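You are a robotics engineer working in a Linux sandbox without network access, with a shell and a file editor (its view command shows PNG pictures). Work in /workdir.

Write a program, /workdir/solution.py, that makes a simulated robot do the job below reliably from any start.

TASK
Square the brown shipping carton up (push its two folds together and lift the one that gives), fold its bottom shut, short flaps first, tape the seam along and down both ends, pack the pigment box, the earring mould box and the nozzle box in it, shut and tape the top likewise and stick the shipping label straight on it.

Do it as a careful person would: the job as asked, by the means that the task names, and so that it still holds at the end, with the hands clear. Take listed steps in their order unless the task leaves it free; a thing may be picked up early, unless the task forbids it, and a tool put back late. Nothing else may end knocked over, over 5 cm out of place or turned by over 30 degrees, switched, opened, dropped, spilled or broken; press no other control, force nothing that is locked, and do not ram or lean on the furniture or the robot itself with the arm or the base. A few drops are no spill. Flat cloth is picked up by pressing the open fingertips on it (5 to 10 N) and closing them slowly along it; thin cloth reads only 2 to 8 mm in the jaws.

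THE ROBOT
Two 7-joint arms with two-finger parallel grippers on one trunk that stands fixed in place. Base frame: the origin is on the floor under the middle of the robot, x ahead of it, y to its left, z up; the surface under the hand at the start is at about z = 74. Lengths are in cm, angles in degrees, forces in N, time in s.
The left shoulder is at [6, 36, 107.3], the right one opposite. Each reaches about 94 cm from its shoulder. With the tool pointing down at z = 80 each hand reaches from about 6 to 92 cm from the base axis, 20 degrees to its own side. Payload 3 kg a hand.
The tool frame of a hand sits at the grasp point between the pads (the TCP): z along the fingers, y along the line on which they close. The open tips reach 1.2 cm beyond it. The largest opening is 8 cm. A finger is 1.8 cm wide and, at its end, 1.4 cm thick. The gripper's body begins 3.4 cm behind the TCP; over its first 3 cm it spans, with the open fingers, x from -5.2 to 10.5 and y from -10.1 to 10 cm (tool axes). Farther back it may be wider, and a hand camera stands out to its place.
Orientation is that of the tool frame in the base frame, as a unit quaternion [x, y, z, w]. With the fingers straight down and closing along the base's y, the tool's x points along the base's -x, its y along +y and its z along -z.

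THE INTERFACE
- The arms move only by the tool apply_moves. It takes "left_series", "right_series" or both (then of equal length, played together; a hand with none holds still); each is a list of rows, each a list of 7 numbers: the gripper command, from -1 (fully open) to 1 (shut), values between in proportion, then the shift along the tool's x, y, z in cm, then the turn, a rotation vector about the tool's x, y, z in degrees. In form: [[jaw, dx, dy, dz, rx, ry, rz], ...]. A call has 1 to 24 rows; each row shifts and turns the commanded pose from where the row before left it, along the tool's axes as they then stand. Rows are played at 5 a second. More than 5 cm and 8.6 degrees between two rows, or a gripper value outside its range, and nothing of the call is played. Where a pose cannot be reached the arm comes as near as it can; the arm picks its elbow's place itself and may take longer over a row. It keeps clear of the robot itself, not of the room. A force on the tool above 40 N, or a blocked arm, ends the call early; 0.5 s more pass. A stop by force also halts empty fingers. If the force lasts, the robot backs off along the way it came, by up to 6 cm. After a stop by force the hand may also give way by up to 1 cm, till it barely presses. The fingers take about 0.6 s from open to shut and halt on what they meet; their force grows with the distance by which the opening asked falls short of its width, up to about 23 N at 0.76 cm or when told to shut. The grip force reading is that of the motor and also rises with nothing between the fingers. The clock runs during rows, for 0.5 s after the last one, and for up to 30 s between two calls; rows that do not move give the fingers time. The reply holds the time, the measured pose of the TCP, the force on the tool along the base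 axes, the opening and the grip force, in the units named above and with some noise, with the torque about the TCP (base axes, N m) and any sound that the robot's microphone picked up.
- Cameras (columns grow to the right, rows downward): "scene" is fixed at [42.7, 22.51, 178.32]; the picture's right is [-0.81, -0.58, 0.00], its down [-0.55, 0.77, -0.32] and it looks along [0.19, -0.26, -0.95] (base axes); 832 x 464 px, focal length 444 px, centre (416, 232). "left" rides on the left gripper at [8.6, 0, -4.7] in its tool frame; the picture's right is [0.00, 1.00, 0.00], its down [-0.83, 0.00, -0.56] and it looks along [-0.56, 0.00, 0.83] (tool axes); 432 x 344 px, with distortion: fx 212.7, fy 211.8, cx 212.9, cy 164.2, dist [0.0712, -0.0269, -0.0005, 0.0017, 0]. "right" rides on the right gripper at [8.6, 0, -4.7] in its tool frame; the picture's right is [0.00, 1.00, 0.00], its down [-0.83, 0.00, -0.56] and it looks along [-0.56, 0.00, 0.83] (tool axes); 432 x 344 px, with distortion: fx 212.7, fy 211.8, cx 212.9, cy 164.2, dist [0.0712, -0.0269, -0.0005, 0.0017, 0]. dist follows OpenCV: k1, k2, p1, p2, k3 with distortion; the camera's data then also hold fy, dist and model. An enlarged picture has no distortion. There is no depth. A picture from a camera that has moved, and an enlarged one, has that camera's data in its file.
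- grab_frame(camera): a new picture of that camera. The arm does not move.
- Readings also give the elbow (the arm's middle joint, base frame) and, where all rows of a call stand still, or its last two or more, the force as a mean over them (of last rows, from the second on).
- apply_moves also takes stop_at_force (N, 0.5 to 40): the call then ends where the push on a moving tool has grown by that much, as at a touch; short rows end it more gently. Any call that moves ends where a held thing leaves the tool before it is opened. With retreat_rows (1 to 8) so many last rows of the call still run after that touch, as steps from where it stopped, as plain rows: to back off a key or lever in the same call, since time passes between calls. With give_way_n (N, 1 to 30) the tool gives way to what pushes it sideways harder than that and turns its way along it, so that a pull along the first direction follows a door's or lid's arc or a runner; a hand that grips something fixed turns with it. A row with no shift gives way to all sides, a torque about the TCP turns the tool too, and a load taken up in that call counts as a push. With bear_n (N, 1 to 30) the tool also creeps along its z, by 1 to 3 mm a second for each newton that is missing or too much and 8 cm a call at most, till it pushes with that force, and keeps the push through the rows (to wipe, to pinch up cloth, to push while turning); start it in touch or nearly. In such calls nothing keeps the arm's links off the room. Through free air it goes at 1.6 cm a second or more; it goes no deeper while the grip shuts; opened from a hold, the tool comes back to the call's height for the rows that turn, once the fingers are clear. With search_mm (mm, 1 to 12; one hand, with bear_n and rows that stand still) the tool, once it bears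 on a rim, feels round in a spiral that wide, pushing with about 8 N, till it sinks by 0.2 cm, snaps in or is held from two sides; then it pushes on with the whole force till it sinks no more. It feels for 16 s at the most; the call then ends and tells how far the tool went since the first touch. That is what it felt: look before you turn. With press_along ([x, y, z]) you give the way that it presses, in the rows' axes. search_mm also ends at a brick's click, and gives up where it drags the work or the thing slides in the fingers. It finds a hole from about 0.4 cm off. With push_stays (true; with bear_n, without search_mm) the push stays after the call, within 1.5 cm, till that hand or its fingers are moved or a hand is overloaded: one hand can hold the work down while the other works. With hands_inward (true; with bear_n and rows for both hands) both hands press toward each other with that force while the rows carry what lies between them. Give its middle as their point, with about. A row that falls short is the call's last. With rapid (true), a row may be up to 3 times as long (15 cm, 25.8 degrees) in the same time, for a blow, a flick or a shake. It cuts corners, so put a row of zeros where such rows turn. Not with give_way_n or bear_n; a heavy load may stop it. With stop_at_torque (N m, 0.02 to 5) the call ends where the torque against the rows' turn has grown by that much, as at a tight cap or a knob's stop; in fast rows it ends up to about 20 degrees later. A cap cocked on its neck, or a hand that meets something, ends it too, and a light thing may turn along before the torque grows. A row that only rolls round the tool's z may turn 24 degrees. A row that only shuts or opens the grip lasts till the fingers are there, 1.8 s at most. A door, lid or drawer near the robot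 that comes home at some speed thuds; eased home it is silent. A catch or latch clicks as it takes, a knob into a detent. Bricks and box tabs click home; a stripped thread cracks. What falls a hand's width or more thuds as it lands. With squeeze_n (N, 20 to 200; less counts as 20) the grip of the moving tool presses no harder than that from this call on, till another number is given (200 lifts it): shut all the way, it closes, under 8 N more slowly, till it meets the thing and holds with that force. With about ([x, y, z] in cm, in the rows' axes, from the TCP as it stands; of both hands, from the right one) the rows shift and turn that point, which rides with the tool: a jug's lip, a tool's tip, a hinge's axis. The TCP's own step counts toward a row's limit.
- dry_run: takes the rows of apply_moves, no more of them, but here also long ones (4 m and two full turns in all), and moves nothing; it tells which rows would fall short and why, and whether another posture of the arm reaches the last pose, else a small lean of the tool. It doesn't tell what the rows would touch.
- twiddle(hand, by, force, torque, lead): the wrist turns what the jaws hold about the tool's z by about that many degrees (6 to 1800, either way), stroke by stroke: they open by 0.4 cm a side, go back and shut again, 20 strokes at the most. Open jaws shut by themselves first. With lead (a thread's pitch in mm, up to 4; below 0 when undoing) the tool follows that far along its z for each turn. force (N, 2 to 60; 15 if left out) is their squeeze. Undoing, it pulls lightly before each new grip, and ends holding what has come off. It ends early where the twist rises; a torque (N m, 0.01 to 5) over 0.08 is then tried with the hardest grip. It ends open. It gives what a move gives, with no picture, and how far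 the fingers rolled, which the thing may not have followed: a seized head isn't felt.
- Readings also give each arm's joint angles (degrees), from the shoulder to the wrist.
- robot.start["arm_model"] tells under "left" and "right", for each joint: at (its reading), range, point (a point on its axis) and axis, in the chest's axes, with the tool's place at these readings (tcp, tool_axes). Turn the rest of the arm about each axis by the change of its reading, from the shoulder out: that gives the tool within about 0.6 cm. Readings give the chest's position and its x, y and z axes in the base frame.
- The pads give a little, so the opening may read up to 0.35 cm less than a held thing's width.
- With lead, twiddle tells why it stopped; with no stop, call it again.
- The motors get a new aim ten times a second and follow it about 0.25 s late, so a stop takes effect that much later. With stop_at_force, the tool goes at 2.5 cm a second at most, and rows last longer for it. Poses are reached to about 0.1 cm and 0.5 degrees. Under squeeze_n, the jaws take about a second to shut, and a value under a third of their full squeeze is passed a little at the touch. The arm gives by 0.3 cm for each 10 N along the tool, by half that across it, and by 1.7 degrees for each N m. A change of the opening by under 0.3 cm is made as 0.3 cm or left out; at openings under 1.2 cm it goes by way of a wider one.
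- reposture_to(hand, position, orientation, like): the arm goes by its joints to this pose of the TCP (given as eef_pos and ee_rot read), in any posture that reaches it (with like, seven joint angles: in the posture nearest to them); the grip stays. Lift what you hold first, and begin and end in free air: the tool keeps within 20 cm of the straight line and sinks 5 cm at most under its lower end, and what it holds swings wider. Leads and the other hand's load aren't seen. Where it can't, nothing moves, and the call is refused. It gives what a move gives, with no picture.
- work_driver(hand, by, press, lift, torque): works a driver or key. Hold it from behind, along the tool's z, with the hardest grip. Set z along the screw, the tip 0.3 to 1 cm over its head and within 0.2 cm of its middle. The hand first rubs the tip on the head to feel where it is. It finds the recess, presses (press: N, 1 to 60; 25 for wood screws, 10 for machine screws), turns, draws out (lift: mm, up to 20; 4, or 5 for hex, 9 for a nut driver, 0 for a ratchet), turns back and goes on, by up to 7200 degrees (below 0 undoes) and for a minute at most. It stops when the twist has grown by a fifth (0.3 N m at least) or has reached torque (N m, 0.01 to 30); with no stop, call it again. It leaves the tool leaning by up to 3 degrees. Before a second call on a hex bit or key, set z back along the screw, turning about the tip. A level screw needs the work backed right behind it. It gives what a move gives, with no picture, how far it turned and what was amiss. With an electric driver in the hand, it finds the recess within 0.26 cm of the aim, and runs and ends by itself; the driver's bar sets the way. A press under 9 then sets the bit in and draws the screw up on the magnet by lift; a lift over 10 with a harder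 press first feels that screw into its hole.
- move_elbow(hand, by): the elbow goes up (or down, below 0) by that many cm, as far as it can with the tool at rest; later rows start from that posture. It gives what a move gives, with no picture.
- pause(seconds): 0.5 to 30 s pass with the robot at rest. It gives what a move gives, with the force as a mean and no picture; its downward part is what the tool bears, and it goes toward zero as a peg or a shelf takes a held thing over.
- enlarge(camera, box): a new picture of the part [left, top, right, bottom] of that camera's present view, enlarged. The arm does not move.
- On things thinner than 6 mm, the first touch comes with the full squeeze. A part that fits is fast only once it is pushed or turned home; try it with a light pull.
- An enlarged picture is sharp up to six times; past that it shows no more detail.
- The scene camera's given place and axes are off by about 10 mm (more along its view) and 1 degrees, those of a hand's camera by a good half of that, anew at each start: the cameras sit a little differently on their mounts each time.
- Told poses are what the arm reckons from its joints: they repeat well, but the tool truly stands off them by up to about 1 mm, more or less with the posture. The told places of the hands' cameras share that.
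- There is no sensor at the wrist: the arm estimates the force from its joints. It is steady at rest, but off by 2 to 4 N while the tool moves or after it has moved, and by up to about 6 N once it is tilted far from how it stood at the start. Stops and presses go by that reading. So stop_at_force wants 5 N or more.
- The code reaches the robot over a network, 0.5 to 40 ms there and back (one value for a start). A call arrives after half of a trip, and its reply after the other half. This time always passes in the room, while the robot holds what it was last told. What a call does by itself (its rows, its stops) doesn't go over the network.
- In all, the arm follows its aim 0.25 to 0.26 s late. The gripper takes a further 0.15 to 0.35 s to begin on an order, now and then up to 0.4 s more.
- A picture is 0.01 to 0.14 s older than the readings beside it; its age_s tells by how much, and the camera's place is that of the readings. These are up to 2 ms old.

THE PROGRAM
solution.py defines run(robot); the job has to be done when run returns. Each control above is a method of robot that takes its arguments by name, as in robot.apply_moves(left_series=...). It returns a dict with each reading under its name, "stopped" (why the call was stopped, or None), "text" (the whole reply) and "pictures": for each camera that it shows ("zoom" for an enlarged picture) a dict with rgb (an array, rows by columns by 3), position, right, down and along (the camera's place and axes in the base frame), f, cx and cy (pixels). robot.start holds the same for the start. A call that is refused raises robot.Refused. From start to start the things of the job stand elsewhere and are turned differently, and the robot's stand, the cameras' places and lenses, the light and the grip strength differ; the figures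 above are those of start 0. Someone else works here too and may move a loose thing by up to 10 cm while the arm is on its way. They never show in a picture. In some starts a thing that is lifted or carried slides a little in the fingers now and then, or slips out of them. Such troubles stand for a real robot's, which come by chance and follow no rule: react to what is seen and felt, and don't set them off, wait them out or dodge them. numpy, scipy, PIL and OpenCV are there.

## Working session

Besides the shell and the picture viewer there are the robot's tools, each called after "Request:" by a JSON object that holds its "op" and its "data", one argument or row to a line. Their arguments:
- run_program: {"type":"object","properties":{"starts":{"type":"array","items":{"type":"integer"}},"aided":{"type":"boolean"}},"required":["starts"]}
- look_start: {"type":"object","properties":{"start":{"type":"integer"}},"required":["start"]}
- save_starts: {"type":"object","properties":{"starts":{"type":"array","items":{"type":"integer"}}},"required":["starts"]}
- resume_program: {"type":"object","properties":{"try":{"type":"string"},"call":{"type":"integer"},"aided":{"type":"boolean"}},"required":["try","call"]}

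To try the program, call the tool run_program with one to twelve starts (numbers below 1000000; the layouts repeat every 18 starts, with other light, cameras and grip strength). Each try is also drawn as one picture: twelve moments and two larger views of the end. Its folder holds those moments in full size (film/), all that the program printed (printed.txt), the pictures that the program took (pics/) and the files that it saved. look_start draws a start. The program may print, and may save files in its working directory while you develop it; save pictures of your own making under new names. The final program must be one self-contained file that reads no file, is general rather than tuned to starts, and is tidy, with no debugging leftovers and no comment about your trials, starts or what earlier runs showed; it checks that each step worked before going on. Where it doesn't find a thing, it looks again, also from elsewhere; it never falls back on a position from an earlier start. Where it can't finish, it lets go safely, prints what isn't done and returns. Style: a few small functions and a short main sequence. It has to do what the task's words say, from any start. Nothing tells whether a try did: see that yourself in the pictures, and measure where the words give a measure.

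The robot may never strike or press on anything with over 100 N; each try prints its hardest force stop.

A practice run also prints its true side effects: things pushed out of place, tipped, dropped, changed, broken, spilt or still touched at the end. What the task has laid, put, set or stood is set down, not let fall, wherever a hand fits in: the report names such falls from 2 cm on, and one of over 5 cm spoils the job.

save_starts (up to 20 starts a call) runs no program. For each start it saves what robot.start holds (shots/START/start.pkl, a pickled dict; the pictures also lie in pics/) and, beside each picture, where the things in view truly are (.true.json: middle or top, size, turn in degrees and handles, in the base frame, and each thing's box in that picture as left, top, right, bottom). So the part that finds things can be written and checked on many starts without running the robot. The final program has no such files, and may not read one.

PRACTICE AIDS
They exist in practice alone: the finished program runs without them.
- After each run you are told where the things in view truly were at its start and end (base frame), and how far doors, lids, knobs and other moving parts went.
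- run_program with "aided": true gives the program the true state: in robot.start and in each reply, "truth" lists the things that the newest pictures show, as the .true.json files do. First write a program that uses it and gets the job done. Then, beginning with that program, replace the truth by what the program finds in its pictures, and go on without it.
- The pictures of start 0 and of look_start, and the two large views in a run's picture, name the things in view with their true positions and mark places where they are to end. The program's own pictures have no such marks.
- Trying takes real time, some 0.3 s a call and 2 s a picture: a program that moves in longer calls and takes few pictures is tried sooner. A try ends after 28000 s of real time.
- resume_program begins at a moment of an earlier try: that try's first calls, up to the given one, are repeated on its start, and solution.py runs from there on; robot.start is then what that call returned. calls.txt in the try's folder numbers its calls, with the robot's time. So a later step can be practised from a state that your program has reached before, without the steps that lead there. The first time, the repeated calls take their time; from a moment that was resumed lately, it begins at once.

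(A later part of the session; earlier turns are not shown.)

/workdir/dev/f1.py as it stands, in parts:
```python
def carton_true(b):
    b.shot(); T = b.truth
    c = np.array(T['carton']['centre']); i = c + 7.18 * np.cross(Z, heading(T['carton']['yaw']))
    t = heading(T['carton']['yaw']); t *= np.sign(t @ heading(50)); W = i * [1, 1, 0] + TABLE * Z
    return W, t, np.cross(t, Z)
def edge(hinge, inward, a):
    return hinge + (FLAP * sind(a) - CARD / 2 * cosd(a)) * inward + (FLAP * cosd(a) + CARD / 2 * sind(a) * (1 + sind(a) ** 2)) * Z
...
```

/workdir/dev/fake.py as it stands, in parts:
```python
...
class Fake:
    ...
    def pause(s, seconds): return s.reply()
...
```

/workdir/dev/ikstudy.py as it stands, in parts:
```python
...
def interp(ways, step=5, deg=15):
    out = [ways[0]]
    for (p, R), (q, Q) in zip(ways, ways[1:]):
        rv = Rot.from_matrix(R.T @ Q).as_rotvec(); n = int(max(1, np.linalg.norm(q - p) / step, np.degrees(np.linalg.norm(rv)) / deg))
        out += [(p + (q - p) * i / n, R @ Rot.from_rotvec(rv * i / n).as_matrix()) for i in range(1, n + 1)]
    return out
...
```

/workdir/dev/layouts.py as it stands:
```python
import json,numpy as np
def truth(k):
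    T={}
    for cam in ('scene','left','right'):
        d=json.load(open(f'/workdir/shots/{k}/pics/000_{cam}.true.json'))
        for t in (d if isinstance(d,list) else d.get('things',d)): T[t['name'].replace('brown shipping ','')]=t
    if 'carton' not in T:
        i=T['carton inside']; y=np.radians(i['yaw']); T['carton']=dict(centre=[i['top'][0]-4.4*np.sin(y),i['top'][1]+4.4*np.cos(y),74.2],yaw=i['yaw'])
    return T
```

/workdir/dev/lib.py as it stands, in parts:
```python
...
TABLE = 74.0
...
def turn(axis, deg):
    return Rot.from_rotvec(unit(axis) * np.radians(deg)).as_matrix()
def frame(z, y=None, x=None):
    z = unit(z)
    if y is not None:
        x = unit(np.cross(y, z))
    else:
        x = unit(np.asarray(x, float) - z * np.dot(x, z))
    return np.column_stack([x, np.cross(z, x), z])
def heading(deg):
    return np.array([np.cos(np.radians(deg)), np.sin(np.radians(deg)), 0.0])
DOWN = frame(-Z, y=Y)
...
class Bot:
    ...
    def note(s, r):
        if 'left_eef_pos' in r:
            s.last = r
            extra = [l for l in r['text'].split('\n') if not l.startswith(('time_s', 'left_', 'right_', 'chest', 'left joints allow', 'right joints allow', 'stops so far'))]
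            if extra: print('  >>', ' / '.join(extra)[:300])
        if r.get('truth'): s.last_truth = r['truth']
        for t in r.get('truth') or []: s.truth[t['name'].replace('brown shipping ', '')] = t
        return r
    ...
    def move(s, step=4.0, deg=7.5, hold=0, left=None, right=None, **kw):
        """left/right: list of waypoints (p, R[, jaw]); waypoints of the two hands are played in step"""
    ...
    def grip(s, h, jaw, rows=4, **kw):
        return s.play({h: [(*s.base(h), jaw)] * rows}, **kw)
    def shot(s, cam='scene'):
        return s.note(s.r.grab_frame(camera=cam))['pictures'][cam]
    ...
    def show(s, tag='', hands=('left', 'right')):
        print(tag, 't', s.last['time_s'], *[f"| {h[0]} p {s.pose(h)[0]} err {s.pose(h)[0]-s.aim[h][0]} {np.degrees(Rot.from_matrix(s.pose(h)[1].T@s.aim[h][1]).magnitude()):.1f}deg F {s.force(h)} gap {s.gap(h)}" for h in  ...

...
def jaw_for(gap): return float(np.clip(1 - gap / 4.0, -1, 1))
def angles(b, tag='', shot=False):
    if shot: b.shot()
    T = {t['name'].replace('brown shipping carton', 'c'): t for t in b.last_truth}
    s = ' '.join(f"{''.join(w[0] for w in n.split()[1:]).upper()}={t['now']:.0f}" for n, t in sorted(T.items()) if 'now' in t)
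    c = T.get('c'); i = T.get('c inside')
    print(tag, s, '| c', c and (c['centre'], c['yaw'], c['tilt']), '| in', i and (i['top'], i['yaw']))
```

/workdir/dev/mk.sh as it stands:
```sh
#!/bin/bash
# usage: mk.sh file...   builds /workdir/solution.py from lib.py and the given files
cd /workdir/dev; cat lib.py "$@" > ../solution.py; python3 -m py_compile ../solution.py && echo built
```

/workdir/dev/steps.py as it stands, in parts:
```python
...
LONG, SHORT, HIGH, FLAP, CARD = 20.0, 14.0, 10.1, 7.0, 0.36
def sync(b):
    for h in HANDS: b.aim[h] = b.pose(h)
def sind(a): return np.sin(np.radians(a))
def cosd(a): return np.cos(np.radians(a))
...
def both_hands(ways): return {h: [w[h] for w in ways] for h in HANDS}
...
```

View /workdir/pics/m.png

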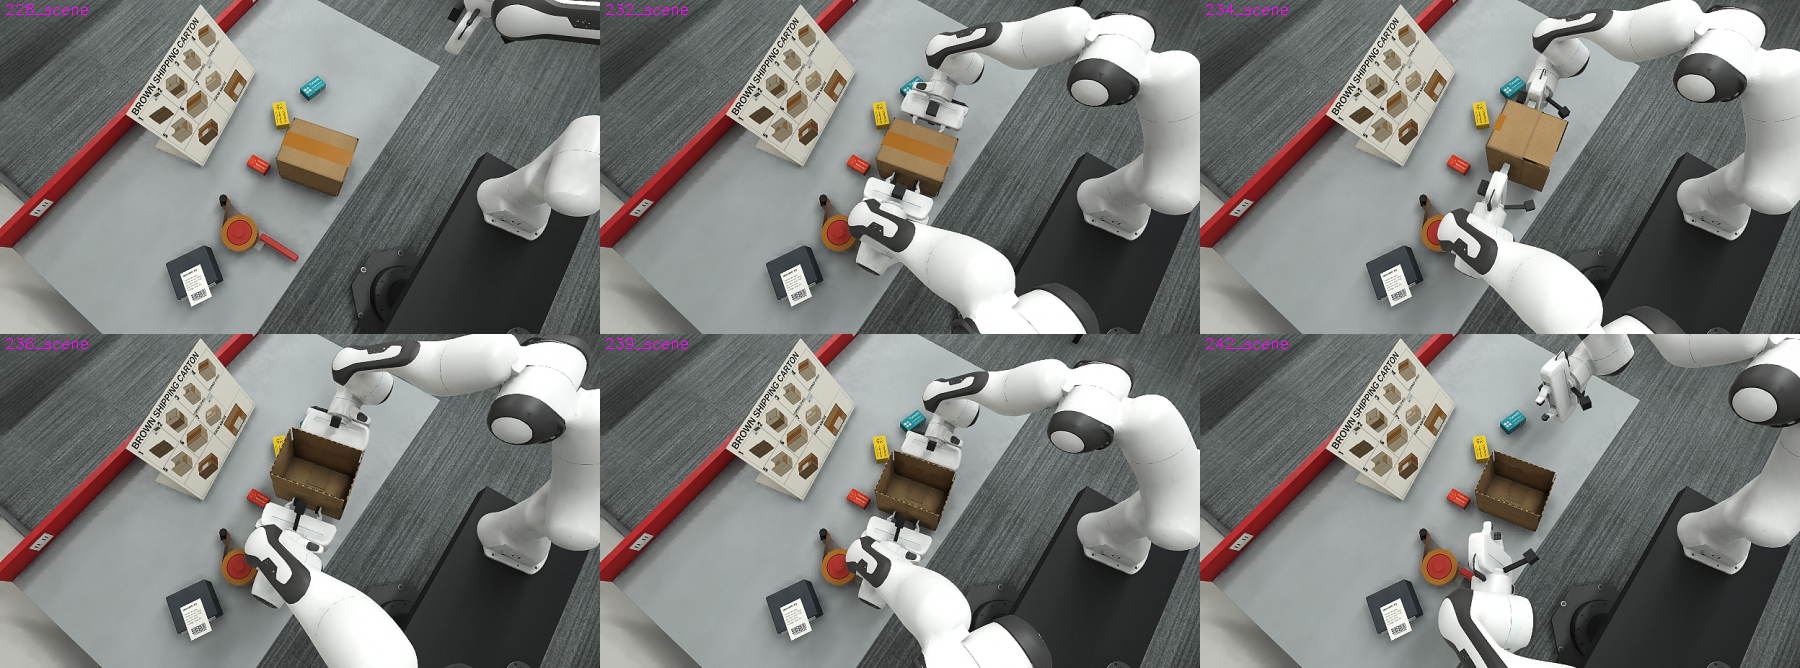

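```bash
cd /workdir/dev; cat > p1.py <<'E'
def take_box(b, h, box, deep=1.0, near=180):
    c = np.array(box['centre']); x = heading(box['yaw']); x *= np.sign(x @ heading(near)); R = frame(-Z, x=x); j = jaw_for(box['size'][1] + 2.4)
    p = c + (box['size'][2] / 2 - deep + 1.2) * Z
    sync(b); b.move(**{h: [(p * [1, 1, 0] + (TABLE + 26) * Z, R, j), (p + 3 * Z, R, j)]}); b.move(**{h: (p, R, j)}, step=1, hold=1)
    b.grip(h, 1, rows=6, squeeze_n=20); b.show('box', [h]); b.move(**{h: (p * [1, 1, 0] + (TABLE + 26) * Z, R)})
E
cat > e19.py <<'E'
def run(robot):
    b = Bot(robot); T = b.truth
    b.shot(); W = np.array([61.5, -9.6, 74]); t = heading(194); s = np.cross(t, Z)
    take_box(b, 'right', T['pigment box'])
    R = frame(-Z, x=-s)
    b.move(right=[(W + 26 * Z, R), (W + 14.6 * Z, R)], hold=2); b.show('in', ['right']); b.grip('right', -.6); b.move(right=(W + 26 * Z, R)); angles(b, shot=True); print(T['pigment box'])
    hinge = W - 7.18 * s + 10.3 * Z
    def at(a, dz=0): return edge(hinge, -s, a) + (dz + 1.2) * Z, R, 1
    b.move(right=[at(0, 4), at(0, .8)]); b.move(right=at(0, -.15), step=.4, hold=2); b.show('edge', ['right'])
    for As in ([4, 8, 12], [16, 20, 24], [30, 36, 42], range(50, 91, 10)):
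        b.move(right=[at(a, np.interp(a, [10, 60], [-.25, -.1])) for a in As], step=1.3, hold=2); b.show(As[-1], ['right']); angles(b, shot=True)
    b.move(right=at(90, 15)); angles(b, shot=True)
E
./mk.sh steps.py f1.py g1.py p1.py e19.py
```

```text
built
```

Request:
{"op": "resume_program", "data": {
  "try": "048_start0",
  "call": 199,
  "aided": true
}}

```text
start 0: the program ran to its end; ended at 381 s after 22 calls; force stops 0; side effects: po pigments was dropped, not set down; pigment box was let fall 11 cm into its place; picture: runs/049_start0/film.png
truly, at the start (base frame, cm): brown shipping carton middle [59.3, -1.7, 74.2], turned -77.0 degrees; pigment box middle [82.2, -18.5, 75.7], turned 136.0 degrees; brown shipping carton inside top [55.0, -2.7, 81.3], turned -77.0 degrees; earring mould box middle [79.6, -34.5, 75.5], turned -104.0 degrees; nozzle box middle [77.2, 0.9, 75.4], turned -175.0 degrees; shipping label middle [67.2, 40.7, 81.5], turned -118.0 degrees; brown shipping carton back bottom flap middle [54.0, -17.3, 75.1], turned to 0.0 degrees (shut 90.0, open 0.0); brown shipping carton back wall middle [62.4, -15.4, 75.1], turned to 178.0 degrees (shut 90.0, open 0.0); brown shipping carton back top flap middle [70.8, -13.5, 75.1], turned to 0.0 degrees (shut 90.0, open 0.0); red tape gun middle [63.8, 21.2, 76.9], turned 4.0 degrees; brown shipping carton front bottom flap middle [50.9, -3.6, 74.2], turned to 0.0 degrees (shut 90.0, open 0.0); brown shipping carton left bottom flap middle [50.6, -0.6, 74.8], turned to 0.0 degrees (shut 90.0, open 0.0); brown shipping carton left wall middle [58.7, 1.2, 74.8], turned to 2.0 degrees (shut 90.0, open 0.0); brown shipping carton left top flap middle [66.7, 3.0,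 74.8], turned to 0.0 degrees (shut 90.0, open 0.0); brown shipping carton front top flap middle [67.8, 0.2, 74.2], turned to 0.0 degrees (shut 90.0, open 0.0); label feeder middle [70.3, 39.0, 77.7], turned -118.0 degrees
truly, at the end (base frame, cm): brown shipping carton middle [57.8, 4.2, 79.2], turned 14.0 degrees; pigment box middle [59.6, -5.1, 76.1], turned -76.0 degrees; brown shipping carton inside top [59.5, -2.8, 74.8], turned 14.0 degrees; earring mould box middle [79.6, -34.5, 75.5], turned -104.0 degrees; nozzle box middle [77.2, 0.9, 75.4], turned -175.0 degrees; shipping label middle [67.2, 40.7, 81.5], turned -118.0 degrees; brown shipping carton back top flap middle [61.3, -9.7, 87.9], turned to -0.5 degrees (shut 90.0, open 0.0); brown shipping carton back wall middle [61.3, -9.7, 79.2], turned to 90.7 degrees (shut 90.0, open 0.0); brown shipping carton right top flap middle [69.5, -0.3, 87.5], turned to 0.0 degrees (shut 90.0, open 0.0); brown shipping carton left top flap middle [49.7, -5.2, 87.5], turned to -0.0 degrees (shut 90.0, open 0.0); brown shipping carton front top flap middle [57.8, 4.2, 87.9], turned to 0.2 degrees (shut 90.0, open 0.0); brown shipping carton right wall middle [69.5, -0.3, 79.2], turned to 89.3 degrees (shut 90.0, open 0.0); brown shipping carton back bottom flap middle [60.5, -6.2, 74.2], turned to 90.2 degrees (shut 90.0, open 0.0); brown shipping carton left wall middle [49.7, -5.2, 79.2], turned to 89.3 degrees (shut 90.0, open 0.0); brown shipping carton right bottom flap middle [66.0, -1.2, 74.6], turned to 89.9 degrees (shut 90.0, open 0.0); brown shipping carton left bottom flap middle [53.1, -4.3, 74.6], turned to 89.9 degrees (shut 90.0, open 0.0)
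truly, parts that move: brown shipping carton back bottom flap turns from 90 (shut) to 0 (open) degrees: 0 at the start, 0 to 90.3 on the way, 90.2 at the end; brown shipping carton back wall turns from 90 (shut) to 0 (open) degrees: 178 at the start, 90.7 to 178 on the way, 90.7 at the end; brown shipping carton back top flap turns from 90 (shut) to 0 (open) degrees: 0 at the start, -1.1 to 1.3 on the way, -0.5 at the end; brown shipping carton front bottom flap turns from 90 (shut) to 0 (open) degrees: 0 at the start, 0 to 90.3 on the way, 90.2 at the end; brown shipping carton left bottom flap turns from 90 (shut) to 0 (open) degrees: 0 at the start, 0 to 90 on the way, 89.9 at the end; brown shipping carton left wall turns from 90 (shut) to 0 (open) degrees: 2 at the start, 2 to 89.3 on the way, 89.3 at the end; brown shipping carton left top flap turns from 90 (shut) to 0 (open) degrees: 0 at the start, 0 to 0 on the way, -0 at the end; brown shipping carton front top flap turns from 90 (shut) to 0 (open) degrees: 0 at the start, 0 to 1.3 on the way, 0.2 at the end
  >> taken
box t 359.8 | r p [ 82.18 -18.57  77.42] err [-0.02 -0.07 -0.23] 0.2deg F [-0.9  0.4 -0.2] gap 4.39
in t 367.7 | r p [61.5  -9.63 88.37] err [ 0.   -0.03 -0.23] 0.4deg F [ 0.9  1.7 -2.3] gap 4.39
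  >> heard: thud
 BBF=90 BTF=1 BW=91 FTF=0 LBF=90 LTF=-0 RBF=90 RTF=0 RW=89 | c ([59.7, -2.7, 79.2], 14.0, 90) | in ([61.4, -9.7, 74.8], 14.0)
{'name': 'pigment box', 'centre': [60.6, -9.8, 76.1], 'size': [9.0, 4.5, 3.5], 'yaw': -76.0, 'tilt': 0, 'foot_top_z': [74.4, 77.9]}
edge t 373.2 | r p [ 63.3  -16.38  92.63] err [0.11 0.01 0.28] 0.3deg F [-0.9  0.6  9.5] gap 0.05
12 t 374.7 | r p [ 63.62 -17.72  92.58] err [0.07 0.09 0.44] 0.2deg F [-1.4  1.5 12.2] gap 0.05
 BBF=90 BTF=-1 BW=91 FTF=0 LBF=90 LTF=-0 RBF=90 RTF=0 RW=89 | c ([59.7, -3.0, 80.1], 13.0, 94) | in None
24 t 376.2 | r p [ 63.99 -19.17  92.38] err [ 0.1  -0.    0.61] 0.0deg F [-2.4  0.4 15.1] gap 0.05
 BBF=90 BTF=-1 BW=91 FTF=0 LBF=90 LTF=-0 LW=89 RBF=90 RTF=0 RW=89 | c ([59.8, -3.6, 81.3], 13.0, 99) | in None
42 t 377.8 | r p [ 64.5  -21.34  91.84] err [ 0.16 -0.36  1.12] 0.3deg F [-7.2 -7.  25.5] gap 0.05
 BBF=90 BTF=-1 BW=91 FTF=0 LBF=90 LTF=-0 LW=89 RBF=90 RTF=0 RW=89 | c ([60.1, -4.7, 83.0], 13.0, 106) | in None
90 t 379.7 | r p [ 64.9  -23.35  85.59] err [-0.03  0.01 -0.17] 0.3deg F [ 0.7  0.1 -0.1] gap 0.0
 BBF=90 BTF=-1 BW=91 FTF=0 LTF=-0 LW=89 RTF=0 RW=89 | c ([60.2, -5.9, 88.7], 14.0, 144) | in None
 BBF=90 BTF=-0 BW=91 FBF=90 FTF=0 LBF=90 LTF=-0 RBF=90 RTF=0 RW=89 | c ([57.8, 4.2, 79.2], 14.0, 90) | in ([59.5, -2.8, 74.8], 14.0)
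```

```bash
cd /workdir
grep -ho '[A-Z][TB]F=-[0-9]*' runs/0*/printed.txt | sort | uniq -c | sort -t- -k2 -n | tail -8; ls runs/031_start0
```

```text
      3 BTF=-5
      4 FTF=-6
      3 FTF=-7
      1 BTF=-8
      1 FTF=-8
      2 FTF=-10
      1 FTF=-12
      1 FTF=-20
calls.txt
film
film.png
pics
printed.txt
solution.py
```

```bash
cd /workdir/dev; python3 - <<'E'
from lib import *
from layouts import truth
for k in range(18):
    T=truth(k); c=np.array(T['carton']['centre']); u=heading(T['carton']['yaw']); W=c+7*u; out=f"{k:2d} W {W[0]:.0f},{W[1]:.0f} "
    for n in ('pigment box','earring mould box','nozzle box'):
        if n not in T: out+=' | ?'; continue
        p=np.array(T[n]['centre']); d=p-[6,-36,0]; a=(T[n]['yaw']-np.degrees(np.arctan2(d[1],d[0]))+90)%180-90
        out+=f" | {n[:3]} rel {p[0]-W[0]:3.0f},{p[1]-W[1]:3.0f} R{np.hypot(*d[:2]):.0f} L{np.hypot(p[0]-6,p[1]-36):3.0f} a{a:3.0f} {T[n]['size'] if k<1 or T[n]['size']!=truth(0)[n]['size'] else ''}"
    l=T.get('leaflet'); out+= f" | leaf {l['centre'][0]-W[0]:.0f},{l['centre'][1]-W[1]:.0f} {l['size']} {l['yaw']}" if l else ''
    print(out)
E
```

```text
 0 W 61,-9  | pig rel  21,-10 R78 L 94 a-57 [9.0, 4.5, 3.5] | ear rel  19,-26 R74 L102 a 75 [8.5, 4.8, 3.0] | noz rel  16,  9 R80 L 79 a-22 [7.0, 4.0, 2.8]
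 1 W 38,-24  | pig rel  23,  8 R58 L 75 a 70  | ear rel  24, -4 R57 L 85 a 32  | noz rel  19, 17 R58 L 67 a-25  | leaf 41,8 [42.0, 19.3, 26.5] -91.0
 2 W 52,-14  | pig rel  22, -9 R69 L 90 a 69  | ear rel  10,-28 R57 L 97 a-18  | noz rel  21,  6 R72 L 80 a-87 
 3 W 64,-30  | pig rel   6, 26 R72 L 76 a-88  | ear rel  19, 11 R79 L 94 a 64  | noz rel  17, 27 R82 L 85 a-68 
 4 W 60,-22  | pig rel  23, 10 R81 L 91 a 62  | ear rel  25,-10 R80 L105 a-12  | noz rel  19, 20 R81 L 83 a-14 
 5 W 63,-23  | pig rel  18,  4 R77 L 93 a 69  | ear rel  20, -9 R77 L102 a-87  | noz rel  23, 14 R85 L 92 a-42 
 6 W 66,-31  | pig rel  27, 15 R89 L102 a-79  | ear rel  17,-16 R78 L114 a-13  | noz rel  23,  0 R83 L107 a-90 
 7 W 56,-13  | pig rel  20,-10 R71 L 92 a 62  | ear rel  22, 18 R83 L 79 a 63  | noz rel  15, 20 R78 L 71 a 61 
 8 W 57,-20  | pig rel  21,  5 R75 L 88 a-30  | ear rel  22, -6 R74 L 96 a 19  | noz rel  20, 15 R78 L 82 a 46 
 9 W 56,-22  | pig rel  21,  4 R73 L 89 a-43  | ear rel  25, 16 R81 L 86 a-21  | noz rel  12, 23 R72 L 72 a-55 
10 W 56,-36  | pig rel   3, 27 R59 L 69 a-59  | ear rel  19, 17 R71 L 88 a 46  | noz rel  16, 32 R73 L 77 a-51 
11 W 56,-18  | pig rel  20, -4 R72 L 92 a-80  | ear rel  20,-16 R70 L 99 a 49  | noz rel  23, 15 R80 L 83 a-55 
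12 W 52,-18  | pig rel  25,  6 R76 L 86 a-65  | ear rel  20, -8 R67 L 91 a 51  | noz rel  24, 19 R79 L 79 a-14 
13 W 57,-27  | pig rel  22,  8 R75 L 92 a 85  | ear rel  22,-17 R74 L109 a 83  | noz rel  10, 26 R71 L 72 a 79 
14 W 61,-28  | pig rel  22, -6 R77 L104 a 44  | ear rel  17,-21 R73 L111 a-45  | noz rel  25, 16 R84 L 94 a-52 
15 W 51,-10  | pig rel  23,  2 R74 L 81 a  2  | ear rel  18,-14 R65 L 87 a-76  | noz rel  23, 14 R79 L 76 a-87 
16 W 59,-27  | pig rel  23, 15 R80 L 90 a-37  | ear rel  21,-17 R74 L108 a  8  | noz rel  19, -5 R72 L 98 a 68 
17 W 45,-4  | pig rel  24,  1 R71 L 75 a 15  | ear rel  23,-15 R64 L 83 a-52  | noz rel  19, 14 R74 L 64 a-48  | leaf 44,1 [42.0, 19.3, 26.5] -85.0
```

```bash
cd /workdir/dev
cat > p1.py <<'E'
def take_box(b, h, box, pitch=20, deep=.8, near=180):
    c = np.array(box['centre']); L, w, hh = box['size']; x = heading(box['yaw']); x *= np.sign(x @ heading(near)); j = jaw_for(w + 2.4)
    R = frame(-Z * cosd(pitch) - x * sind(pitch), x=x)
    p = c + (L / 2 - 1.5) * x * (pitch > 0) + (hh / 2 - deep) * Z - 1.2 * R[:, 2]
    sync(b); b.move(**{h: [(p * [1, 1, 0] + (TABLE + 26) * Z, R, j), (p + 3 * Z, R, j)]}); b.move(**{h: (p, R, j)}, step=1, hold=1)
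    b.grip(h, 1, rows=6, squeeze_n=20); b.show('box', [h]); b.move(**{h: (p * [1, 1, 0] + (TABLE + 28) * Z, R)})
def flare(b, W, s, to=75):
    def at(a, r=5.2, back=0):
        out = {}
        for h, o in (('left', s), ('right', -s)):
            R = frame(-Z * cosd(12) - o * sind(12), x=o)
            out[h] = (W + (7 + r * sind(a) - back) * o + (10.3 + r * cosd(a)) * Z - R @ [.9, 0, 1.2], R, 1)
        return out
    sync(b); b.move(**both_hands([at(0, 15, -3), at(0, 10, 1), at(0, 5.2, 1)]), step=3, hold=1); b.show('in'); angles(b, shot=True)
    for As in ([0, 10, 20, 30], [40, 50, 60], [70, to]):
        b.move(**both_hands([at(a) for a in As]), step=1, hold=2); b.show(As[-1]); angles(b)
    b.note(b.r.pause(seconds=2))
    b.move(**both_hands([at(a, 5.2, .5) for a in (60, 45, 30, 15)] + [at(10, 15)]), step=2); angles(b, shot=True)
E
cat > e19.py <<'E'
def run(robot):
    b = Bot(robot); T = b.truth
    b.shot(); W = np.array([61.5, -9.6, 74]); t = heading(194); s = np.cross(t, Z)
    flare(b, W, s); b.move(left=([45, 50, 110], DOWN))
    W = np.array(T['carton inside']['top']) * [1, 1, 0] + TABLE * Z
    take_box(b, 'right', T['earring mould box'], near=256)
    R = frame(-Z, x=t); P = W - 1.9 * t
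    b.move(right=[(P + 28 * Z, R), (P + 15 * Z, R)], hold=1)
    for z in (11, 9, 8, 7.2, 6.6):
        b.move(right=(P + z * Z, R), step=1, hold=2); b.show(z, ['right']); angles(b)
    b.shot('right'); print(T['earring mould box'])
    b.grip('right', jaw_for(6.5)); b.move(right=(P + 26 * Z, R), step=2); angles(b, shot=True); print(T['earring mould box'])
E
./mk.sh steps.py f1.py g1.py p1.py e19.py
```

```text
built
```

Request:
{"op": "resume_program", "data": {
  "try": "048_start0",
  "call": 199,
  "aided": true
}}

```text
start 0: the program ran to its end; ended at 394 s after 24 calls; force stops 0; side effects: earring mould box was let fall 3 cm into its place; picture: runs/050_start0/film.png
truly, at the start (base frame, cm): brown shipping carton middle [59.3, -1.7, 74.2], turned -77.0 degrees; pigment box middle [82.2, -18.5, 75.7], turned 136.0 degrees; brown shipping carton inside top [55.0, -2.7, 81.3], turned -77.0 degrees; earring mould box middle [79.6, -34.5, 75.5], turned -104.0 degrees; nozzle box middle [77.2, 0.9, 75.4], turned -175.0 degrees; shipping label middle [67.2, 40.7, 81.5], turned -118.0 degrees; brown shipping carton back bottom flap middle [54.0, -17.3, 75.1], turned to 0.0 degrees (shut 90.0, open 0.0); brown shipping carton back wall middle [62.4, -15.4, 75.1], turned to 178.0 degrees (shut 90.0, open 0.0); brown shipping carton back top flap middle [70.8, -13.5, 75.1], turned to 0.0 degrees (shut 90.0, open 0.0); red tape gun middle [63.8, 21.2, 76.9], turned 4.0 degrees; brown shipping carton front bottom flap middle [50.9, -3.6, 74.2], turned to 0.0 degrees (shut 90.0, open 0.0); brown shipping carton left bottom flap middle [50.6, -0.6, 74.8], turned to 0.0 degrees (shut 90.0, open 0.0); brown shipping carton left wall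 middle [58.7, 1.2, 74.8], turned to 2.0 degrees (shut 90.0, open 0.0); brown shipping carton left top flap middle [66.7, 3.0, 74.8], turned to 0.0 degrees (shut 90.0, open 0.0); brown shipping carton front top flap middle [67.8, 0.2, 74.2], turned to 0.0 degrees (shut 90.0, open 0.0); label feeder middle [70.3, 39.0, 77.7], turned -118.0 degrees
truly, at the end (base frame, cm): brown shipping carton middle [59.7, -2.7, 79.2], turned 14.0 degrees; pigment box middle [82.2, -18.5, 75.7], turned 136.0 degrees; brown shipping carton inside top [61.4, -9.7, 74.8], turned 14.0 degrees; earring mould box middle [64.9, -8.2, 76.2], turned -164.0 degrees; nozzle box middle [77.2, 0.9, 75.4], turned -175.0 degrees; shipping label middle [67.2, 40.7, 81.5], turned -118.0 degrees; brown shipping carton right top flap middle [71.4, -7.2, 87.5], turned to 0.0 degrees (shut 90.0, open 0.0); brown shipping carton front top flap middle [59.1, -0.5, 87.0], turned to -40.0 degrees (shut 90.0, open 0.0); brown shipping carton back top flap middle [63.8, -18.9, 87.0], turned to -40.9 degrees (shut 90.0, open 0.0); brown shipping carton left top flap middle [51.6, -12.1, 87.5], turned to -0.0 degrees (shut 90.0, open 0.0); brown shipping carton back wall middle [63.3, -16.6, 79.2], turned to 90.7 degrees (shut 90.0, open 0.0); brown shipping carton right wall middle [71.4, -7.3, 79.2], turned to 89.3 degrees (shut 90.0, open 0.0); brown shipping carton right bottom flap middle [67.9, -8.1, 74.6], turned to 89.9 degrees (shut 90.0, open 0.0); brown shipping carton front bottom flap middle [60.5, -6.2, 74.2], turned to 90.2 degrees (shut 90.0, open 0.0); brown shipping carton back bottom flap middle [62.4, -13.2, 74.2], turned to 90.2 degrees (shut 90.0, open 0.0); brown shipping carton left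 bottom flap middle [55.0, -11.2, 74.6], turned to 89.9 degrees (shut 90.0, open 0.0)
truly, parts that move: brown shipping carton back bottom flap turns from 90 (shut) to 0 (open) degrees: 0 at the start, 0 to 90.2 on the way, 90.2 at the end; brown shipping carton back wall turns from 90 (shut) to 0 (open) degrees: 178 at the start, 90.7 to 178 on the way, 90.7 at the end; brown shipping carton back top flap turns from 90 (shut) to 0 (open) degrees: 0 at the start, -75.9 to 0.8 on the way, -40.9 at the end; brown shipping carton front bottom flap turns from 90 (shut) to 0 (open) degrees: 0 at the start, 0 to 90.3 on the way, 90.2 at the end; brown shipping carton left bottom flap turns from 90 (shut) to 0 (open) degrees: 0 at the start, 0 to 90 on the way, 89.9 at the end; brown shipping carton left wall turns from 90 (shut) to 0 (open) degrees: 2 at the start, 2 to 89.3 on the way, 89.3 at the end; brown shipping carton left top flap turns from 90 (shut) to 0 (open) degrees: 0 at the start, 0 to 0 on the way, -0 at the end; brown shipping carton front top flap turns from 90 (shut) to 0 (open) degrees: 0 at the start, -73.1 to 0.5 on the way, -40 at the end
 79.2], 14.0, 90) | in None
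30 t 358.6 | l p [59.28 -1.19 90.37] err [-0.05 -0.29  0.21] 0.3deg F [ 1.6 -3.2  2.3] gap 0.0 | r p [ 63.65 -18.08  90.19] err [-0.02  0.22  0.03] 0.3deg F [-3.   9.1  2.2] gap 0.0
 BBF=90 BTF=-27 BW=91 FBF=90 FTF=-26 LTF=-0 LW=89 RTF=0 RW=89 | c ([59.8, -2.7, 79.2], 14.0, 90) | in None
60 t 360.2 | l p [58.82  0.72 88.56] err [-0.05 -0.23  0.3 ] 0.3deg F [ 0.5 -2.5  3.9] gap 0.0 | r p [ 64.21 -20.06  88.34] err [0.08 0.09 0.08] 0.2deg F [1.3 6.7 4.6] gap 0.0
 BBF=90 BTF=-60 BW=91 FBF=90 FTF=-57 LTF=-0 LW=89 RTF=0 RW=89 | c ([59.8, -2.7, 79.2], 14.0, 90) | in None
75 t 361.5 | l p [58.68  1.36 87.33] err [-0.06 -0.09  0.32] 0.3deg F [-0.4 -1.9  2.8] gap 0.0 | r p [ 64.35 -20.59  87.09] err [0.09 0.06 0.08] 0.2deg F [-1.   5.4  5.8] gap 0.0
 BBF=90 BTF=-76 BW=91 FBF=90 FTF=-73 LTF=-0 LW=89 RTF=0 RW=89 | c ([59.8, -2.7, 79.2], 14.0, 90) | in None
 BBF=90 BTF=-41 BW=91 FBF=90 FTF=-39 LTF=-0 LW=89 RTF=0 RW=89 | c ([59.8, -2.7, 79.2], 14.0, 90) | in None
box t 376.8 | r p [ 78.91 -37.47  77.35] err [0.07 0.1  0.02] 0.3deg F [0.7 0.4 1.6] gap 4.68
11 t 383.9 | r p [63.4  -9.05 85.02] err [0.06 0.09 0.02] 0.3deg F [-0.2  1.3 -0.5] gap 4.68
 BBF=90 BTF=-41 BW=91 FBF=90 FTF=-39 LTF=-0 LW=89 RTF=0 RW=89 | c ([59.8, -2.7, 79.2], 14.0, 90) | in None
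9 t 385.2 | r p [63.44 -9.02 83.21] err [0.1  0.12 0.21] 0.4deg F [0.  1.6 4.1] gap 4.68
 BBF=90 BTF=-44 BW=91 FBF=90 FTF=-46 LTF=-0 LW=89 RTF=0 RW=89 | c ([59.9, -2.7, 79.2], 14.0, 90) | in None
8 t 386.3 | r p [63.5  -8.99 82.59] err [0.16 0.15 0.59] 0.4deg F [-0.4  0.7 10.2] gap 4.66
 BBF=90 BTF=-53 BW=91 FBF=90 FTF=-56 LTF=-0 LW=89 RTF=0 RW=89 | c ([59.9, -2.7, 79.2], 14.0, 90) | in None
7.2 t 387.5 | r p [63.56 -8.86 82.07] err [0.22 0.28 0.87] 0.4deg F [-2.4  1.  16.7] gap 4.66
 BBF=90 BTF=-62 BW=91 FBF=90 FTF=-66 LTF=-0 LW=89 RTF=0 RW=89 | c ([59.9, -2.7, 79.2], 14.0, 90) | in None
6.6 t 388.6 | r p [63.6  -8.89 81.76] err [0.26 0.25 1.16] 0.3deg F [-3.7  0.6 22.4] gap 4.66
 BBF=90 BTF=-69 BW=91 FBF=90 FTF=-72 LTF=-0 LW=89 RTF=0 RW=89 | c ([59.9, -2.7, 79.2], 14.0, 90) | in None
{'name': 'earring mould box', 'centre': [65.7, -8.3, 79.0], 'size': [8.5, 4.8, 3.0], 'yaw': -166.0, 'tilt': 20, 'foot_top_z': [76.2, 81.9]}
 BBF=90 BTF=-41 BW=91 FBF=90 FTF=-40 LBF=90 LTF=-0 RBF=90 RTF=0 RW=89 | c ([59.7, -2.7, 79.2], 14.0, 90) | in ([61.4, -9.7, 74.8], 14.0)
{'name': 'earring mould box', 'centre': [64.9, -8.2, 76.2], 'size': [8.5, 4.8, 3.0], 'yaw': -164.0, 'tilt': 0, 'foot_top_z': [74.7, 77.7]}
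```

```bash
cd /workdir/dev
cat > c1.py <<'E'
def lean_in(o, deg): return frame(-Z * cosd(deg) - o * sind(deg), x=o)
def fold_short2(b, hinge, inward, R):
    def at(a, dz=0): return edge(hinge, inward, a) - .3 * inward + (dz + 1.2) * Z, R, 1
    sync(b); b.move(right=[at(0, 5), at(0, .8)]); b.move(right=at(0, -.15), step=.4, hold=1); b.show('edge', ['right'])
    b.move(right=[at(a, np.interp(a, [10, 60], [-.25, -.1])) for a in [4, 8, 12, 16, 20, 24, 30, 36, 42, 50, 60, 70, 80, 90]], step=1.3, hold=1); angles(b)
    b.move(right=[(hinge + 4.6 * inward + 1.5 * Z, R), (hinge + 4.3 * inward - .3 * Z, R)], step=.6, hold=1); b.show('crease', ['right']); b.note(b.r.pause(seconds=5)); angles(b)
    b.move(right=[(hinge + 4.6 * inward + 3 * Z, R), (hinge + 4.6 * inward + 14 * Z, R)], step=2); angles(b, shot=True)
def push_pose(W, o, rim, a, r=5.6, off=0, dt=0):
    """fingertip on the outer face of the long flap on side o, at flap angle a"""
    R = lean_in(o, np.interp(a, [40, 85], [50, 13])); out = cosd(a) * o + sind(a) * Z
    return W + rim * Z + 7 * o + r * (cosd(a) * Z - sind(a) * o) + (CARD + off) * out + dt - R @ [0, 0, 1.2] + .6 * abs(R[:, 0] @ out) * out, R, 1
def close_long(b, W, t, s, rim, a0):
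    RR = turn(t, -12) @ frame(-Z, x=-s)
    def hold(h): return W + (rim + h) * Z - 3.2 * s - 1.2 * RR[:, 2], RR, -1
    L = lambda a, **k: push_pose(W, s, rim, a, dt=-3 * t, **k); Rr = lambda a, **k: push_pose(W, -s, rim, a, dt=3 * t, **k)
    sync(b); p = L(a0, off=2.5)
    b.move(right=[hold(14), hold(5)], left=[(p[0] + 10 * Z, *p[1:]), p]); b.move(right=hold(-.7), step=.8, hold=2); b.show('held'); angles(b, shot=True)
    b.move(left=[L(a) for a in range(a0, 11, 10)], step=1.5, hold=1); b.show(10); angles(b)
    b.move(left=[L(a) for a in (20, 30, 40, 45)], step=1.3, hold=1); b.show(45); angles(b, shot=True)
    p = Rr(a0, off=2.5); b.move(right=[hold(12), (p[0] + 14 * Z, *p[1:])]); angles(b)
    b.move(left=[L(a, r=np.interp(a, [50, 90], [5.6, 3.5]), off=-.4 * (a == 90)) for a in (55, 65, 75, 85, 90)], step=1.3, hold=2); b.show(90); angles(b, shot=True)
    b.move(right=p); b.move(right=[Rr(a, r=np.interp(a, [50, 90], [5.6, 3.5]), off=-.4 * (a == 90)) for a in range(a0, 91, 10)], step=1.5, hold=2); b.show('both'); angles(b)
    b.note(b.r.pause(seconds=6))
    b.move(left=[L(a, r=4, off=.5) for a in (80, 60, 40)] + [L(40, off=10)], right=[Rr(a, r=4, off=.5) for a in (80, 60, 40)] + [Rr(40, off=10)], step=2); angles(b, shot=True)
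E
cat > e20.py <<'E'
def run(robot):
    b = Bot(robot); T = b.truth
    b.shot(); W = np.array([61.4, -9.7, 74]); t = heading(194); s = np.cross(t, Z)
    flare(b, W, s, 95); b.move(left=([45, 50, 110], DOWN))
    take_box(b, 'right', T['pigment box'], pitch=25, deep=.65, near=316)
    R = frame(-Z, x=-t); P = W + 1.9 * t
    b.move(right=[(P + 28 * Z, R), (P + 15 * Z, R)], hold=1)
    for z in (9, 7.2, 6.4):
        b.move(right=(P + z * Z, R), step=1, hold=2); b.show(z, ['right']); angles(b)
    b.shot('right'); print(T['pigment box'])
    b.grip('right', jaw_for(6.2)); b.move(right=(P + 26 * Z, R), step=2); angles(b, shot=True); print(T['pigment box'])
    W, _, _ = carton_true(b)
    for sg in (1, -1): fold_short2(b, W + 9.9 * Z + sg * 10 * t + 0 * s, -sg * t, frame(-Z, x=-s * 0 + t) if 0 else frame(-Z, x=s))
    W, _, _ = carton_true(b)
    close_long(b, W, t, s, 10.3, -60)
E
./mk.sh steps.py f1.py g1.py p1.py c1.py e20.py
```

```text
built
```

```bash
tail -2 /workdir/runs/050_start0/calls.txt
```

```text
222 394.2 s apply_moves
223 394.2 s grab_frame
```

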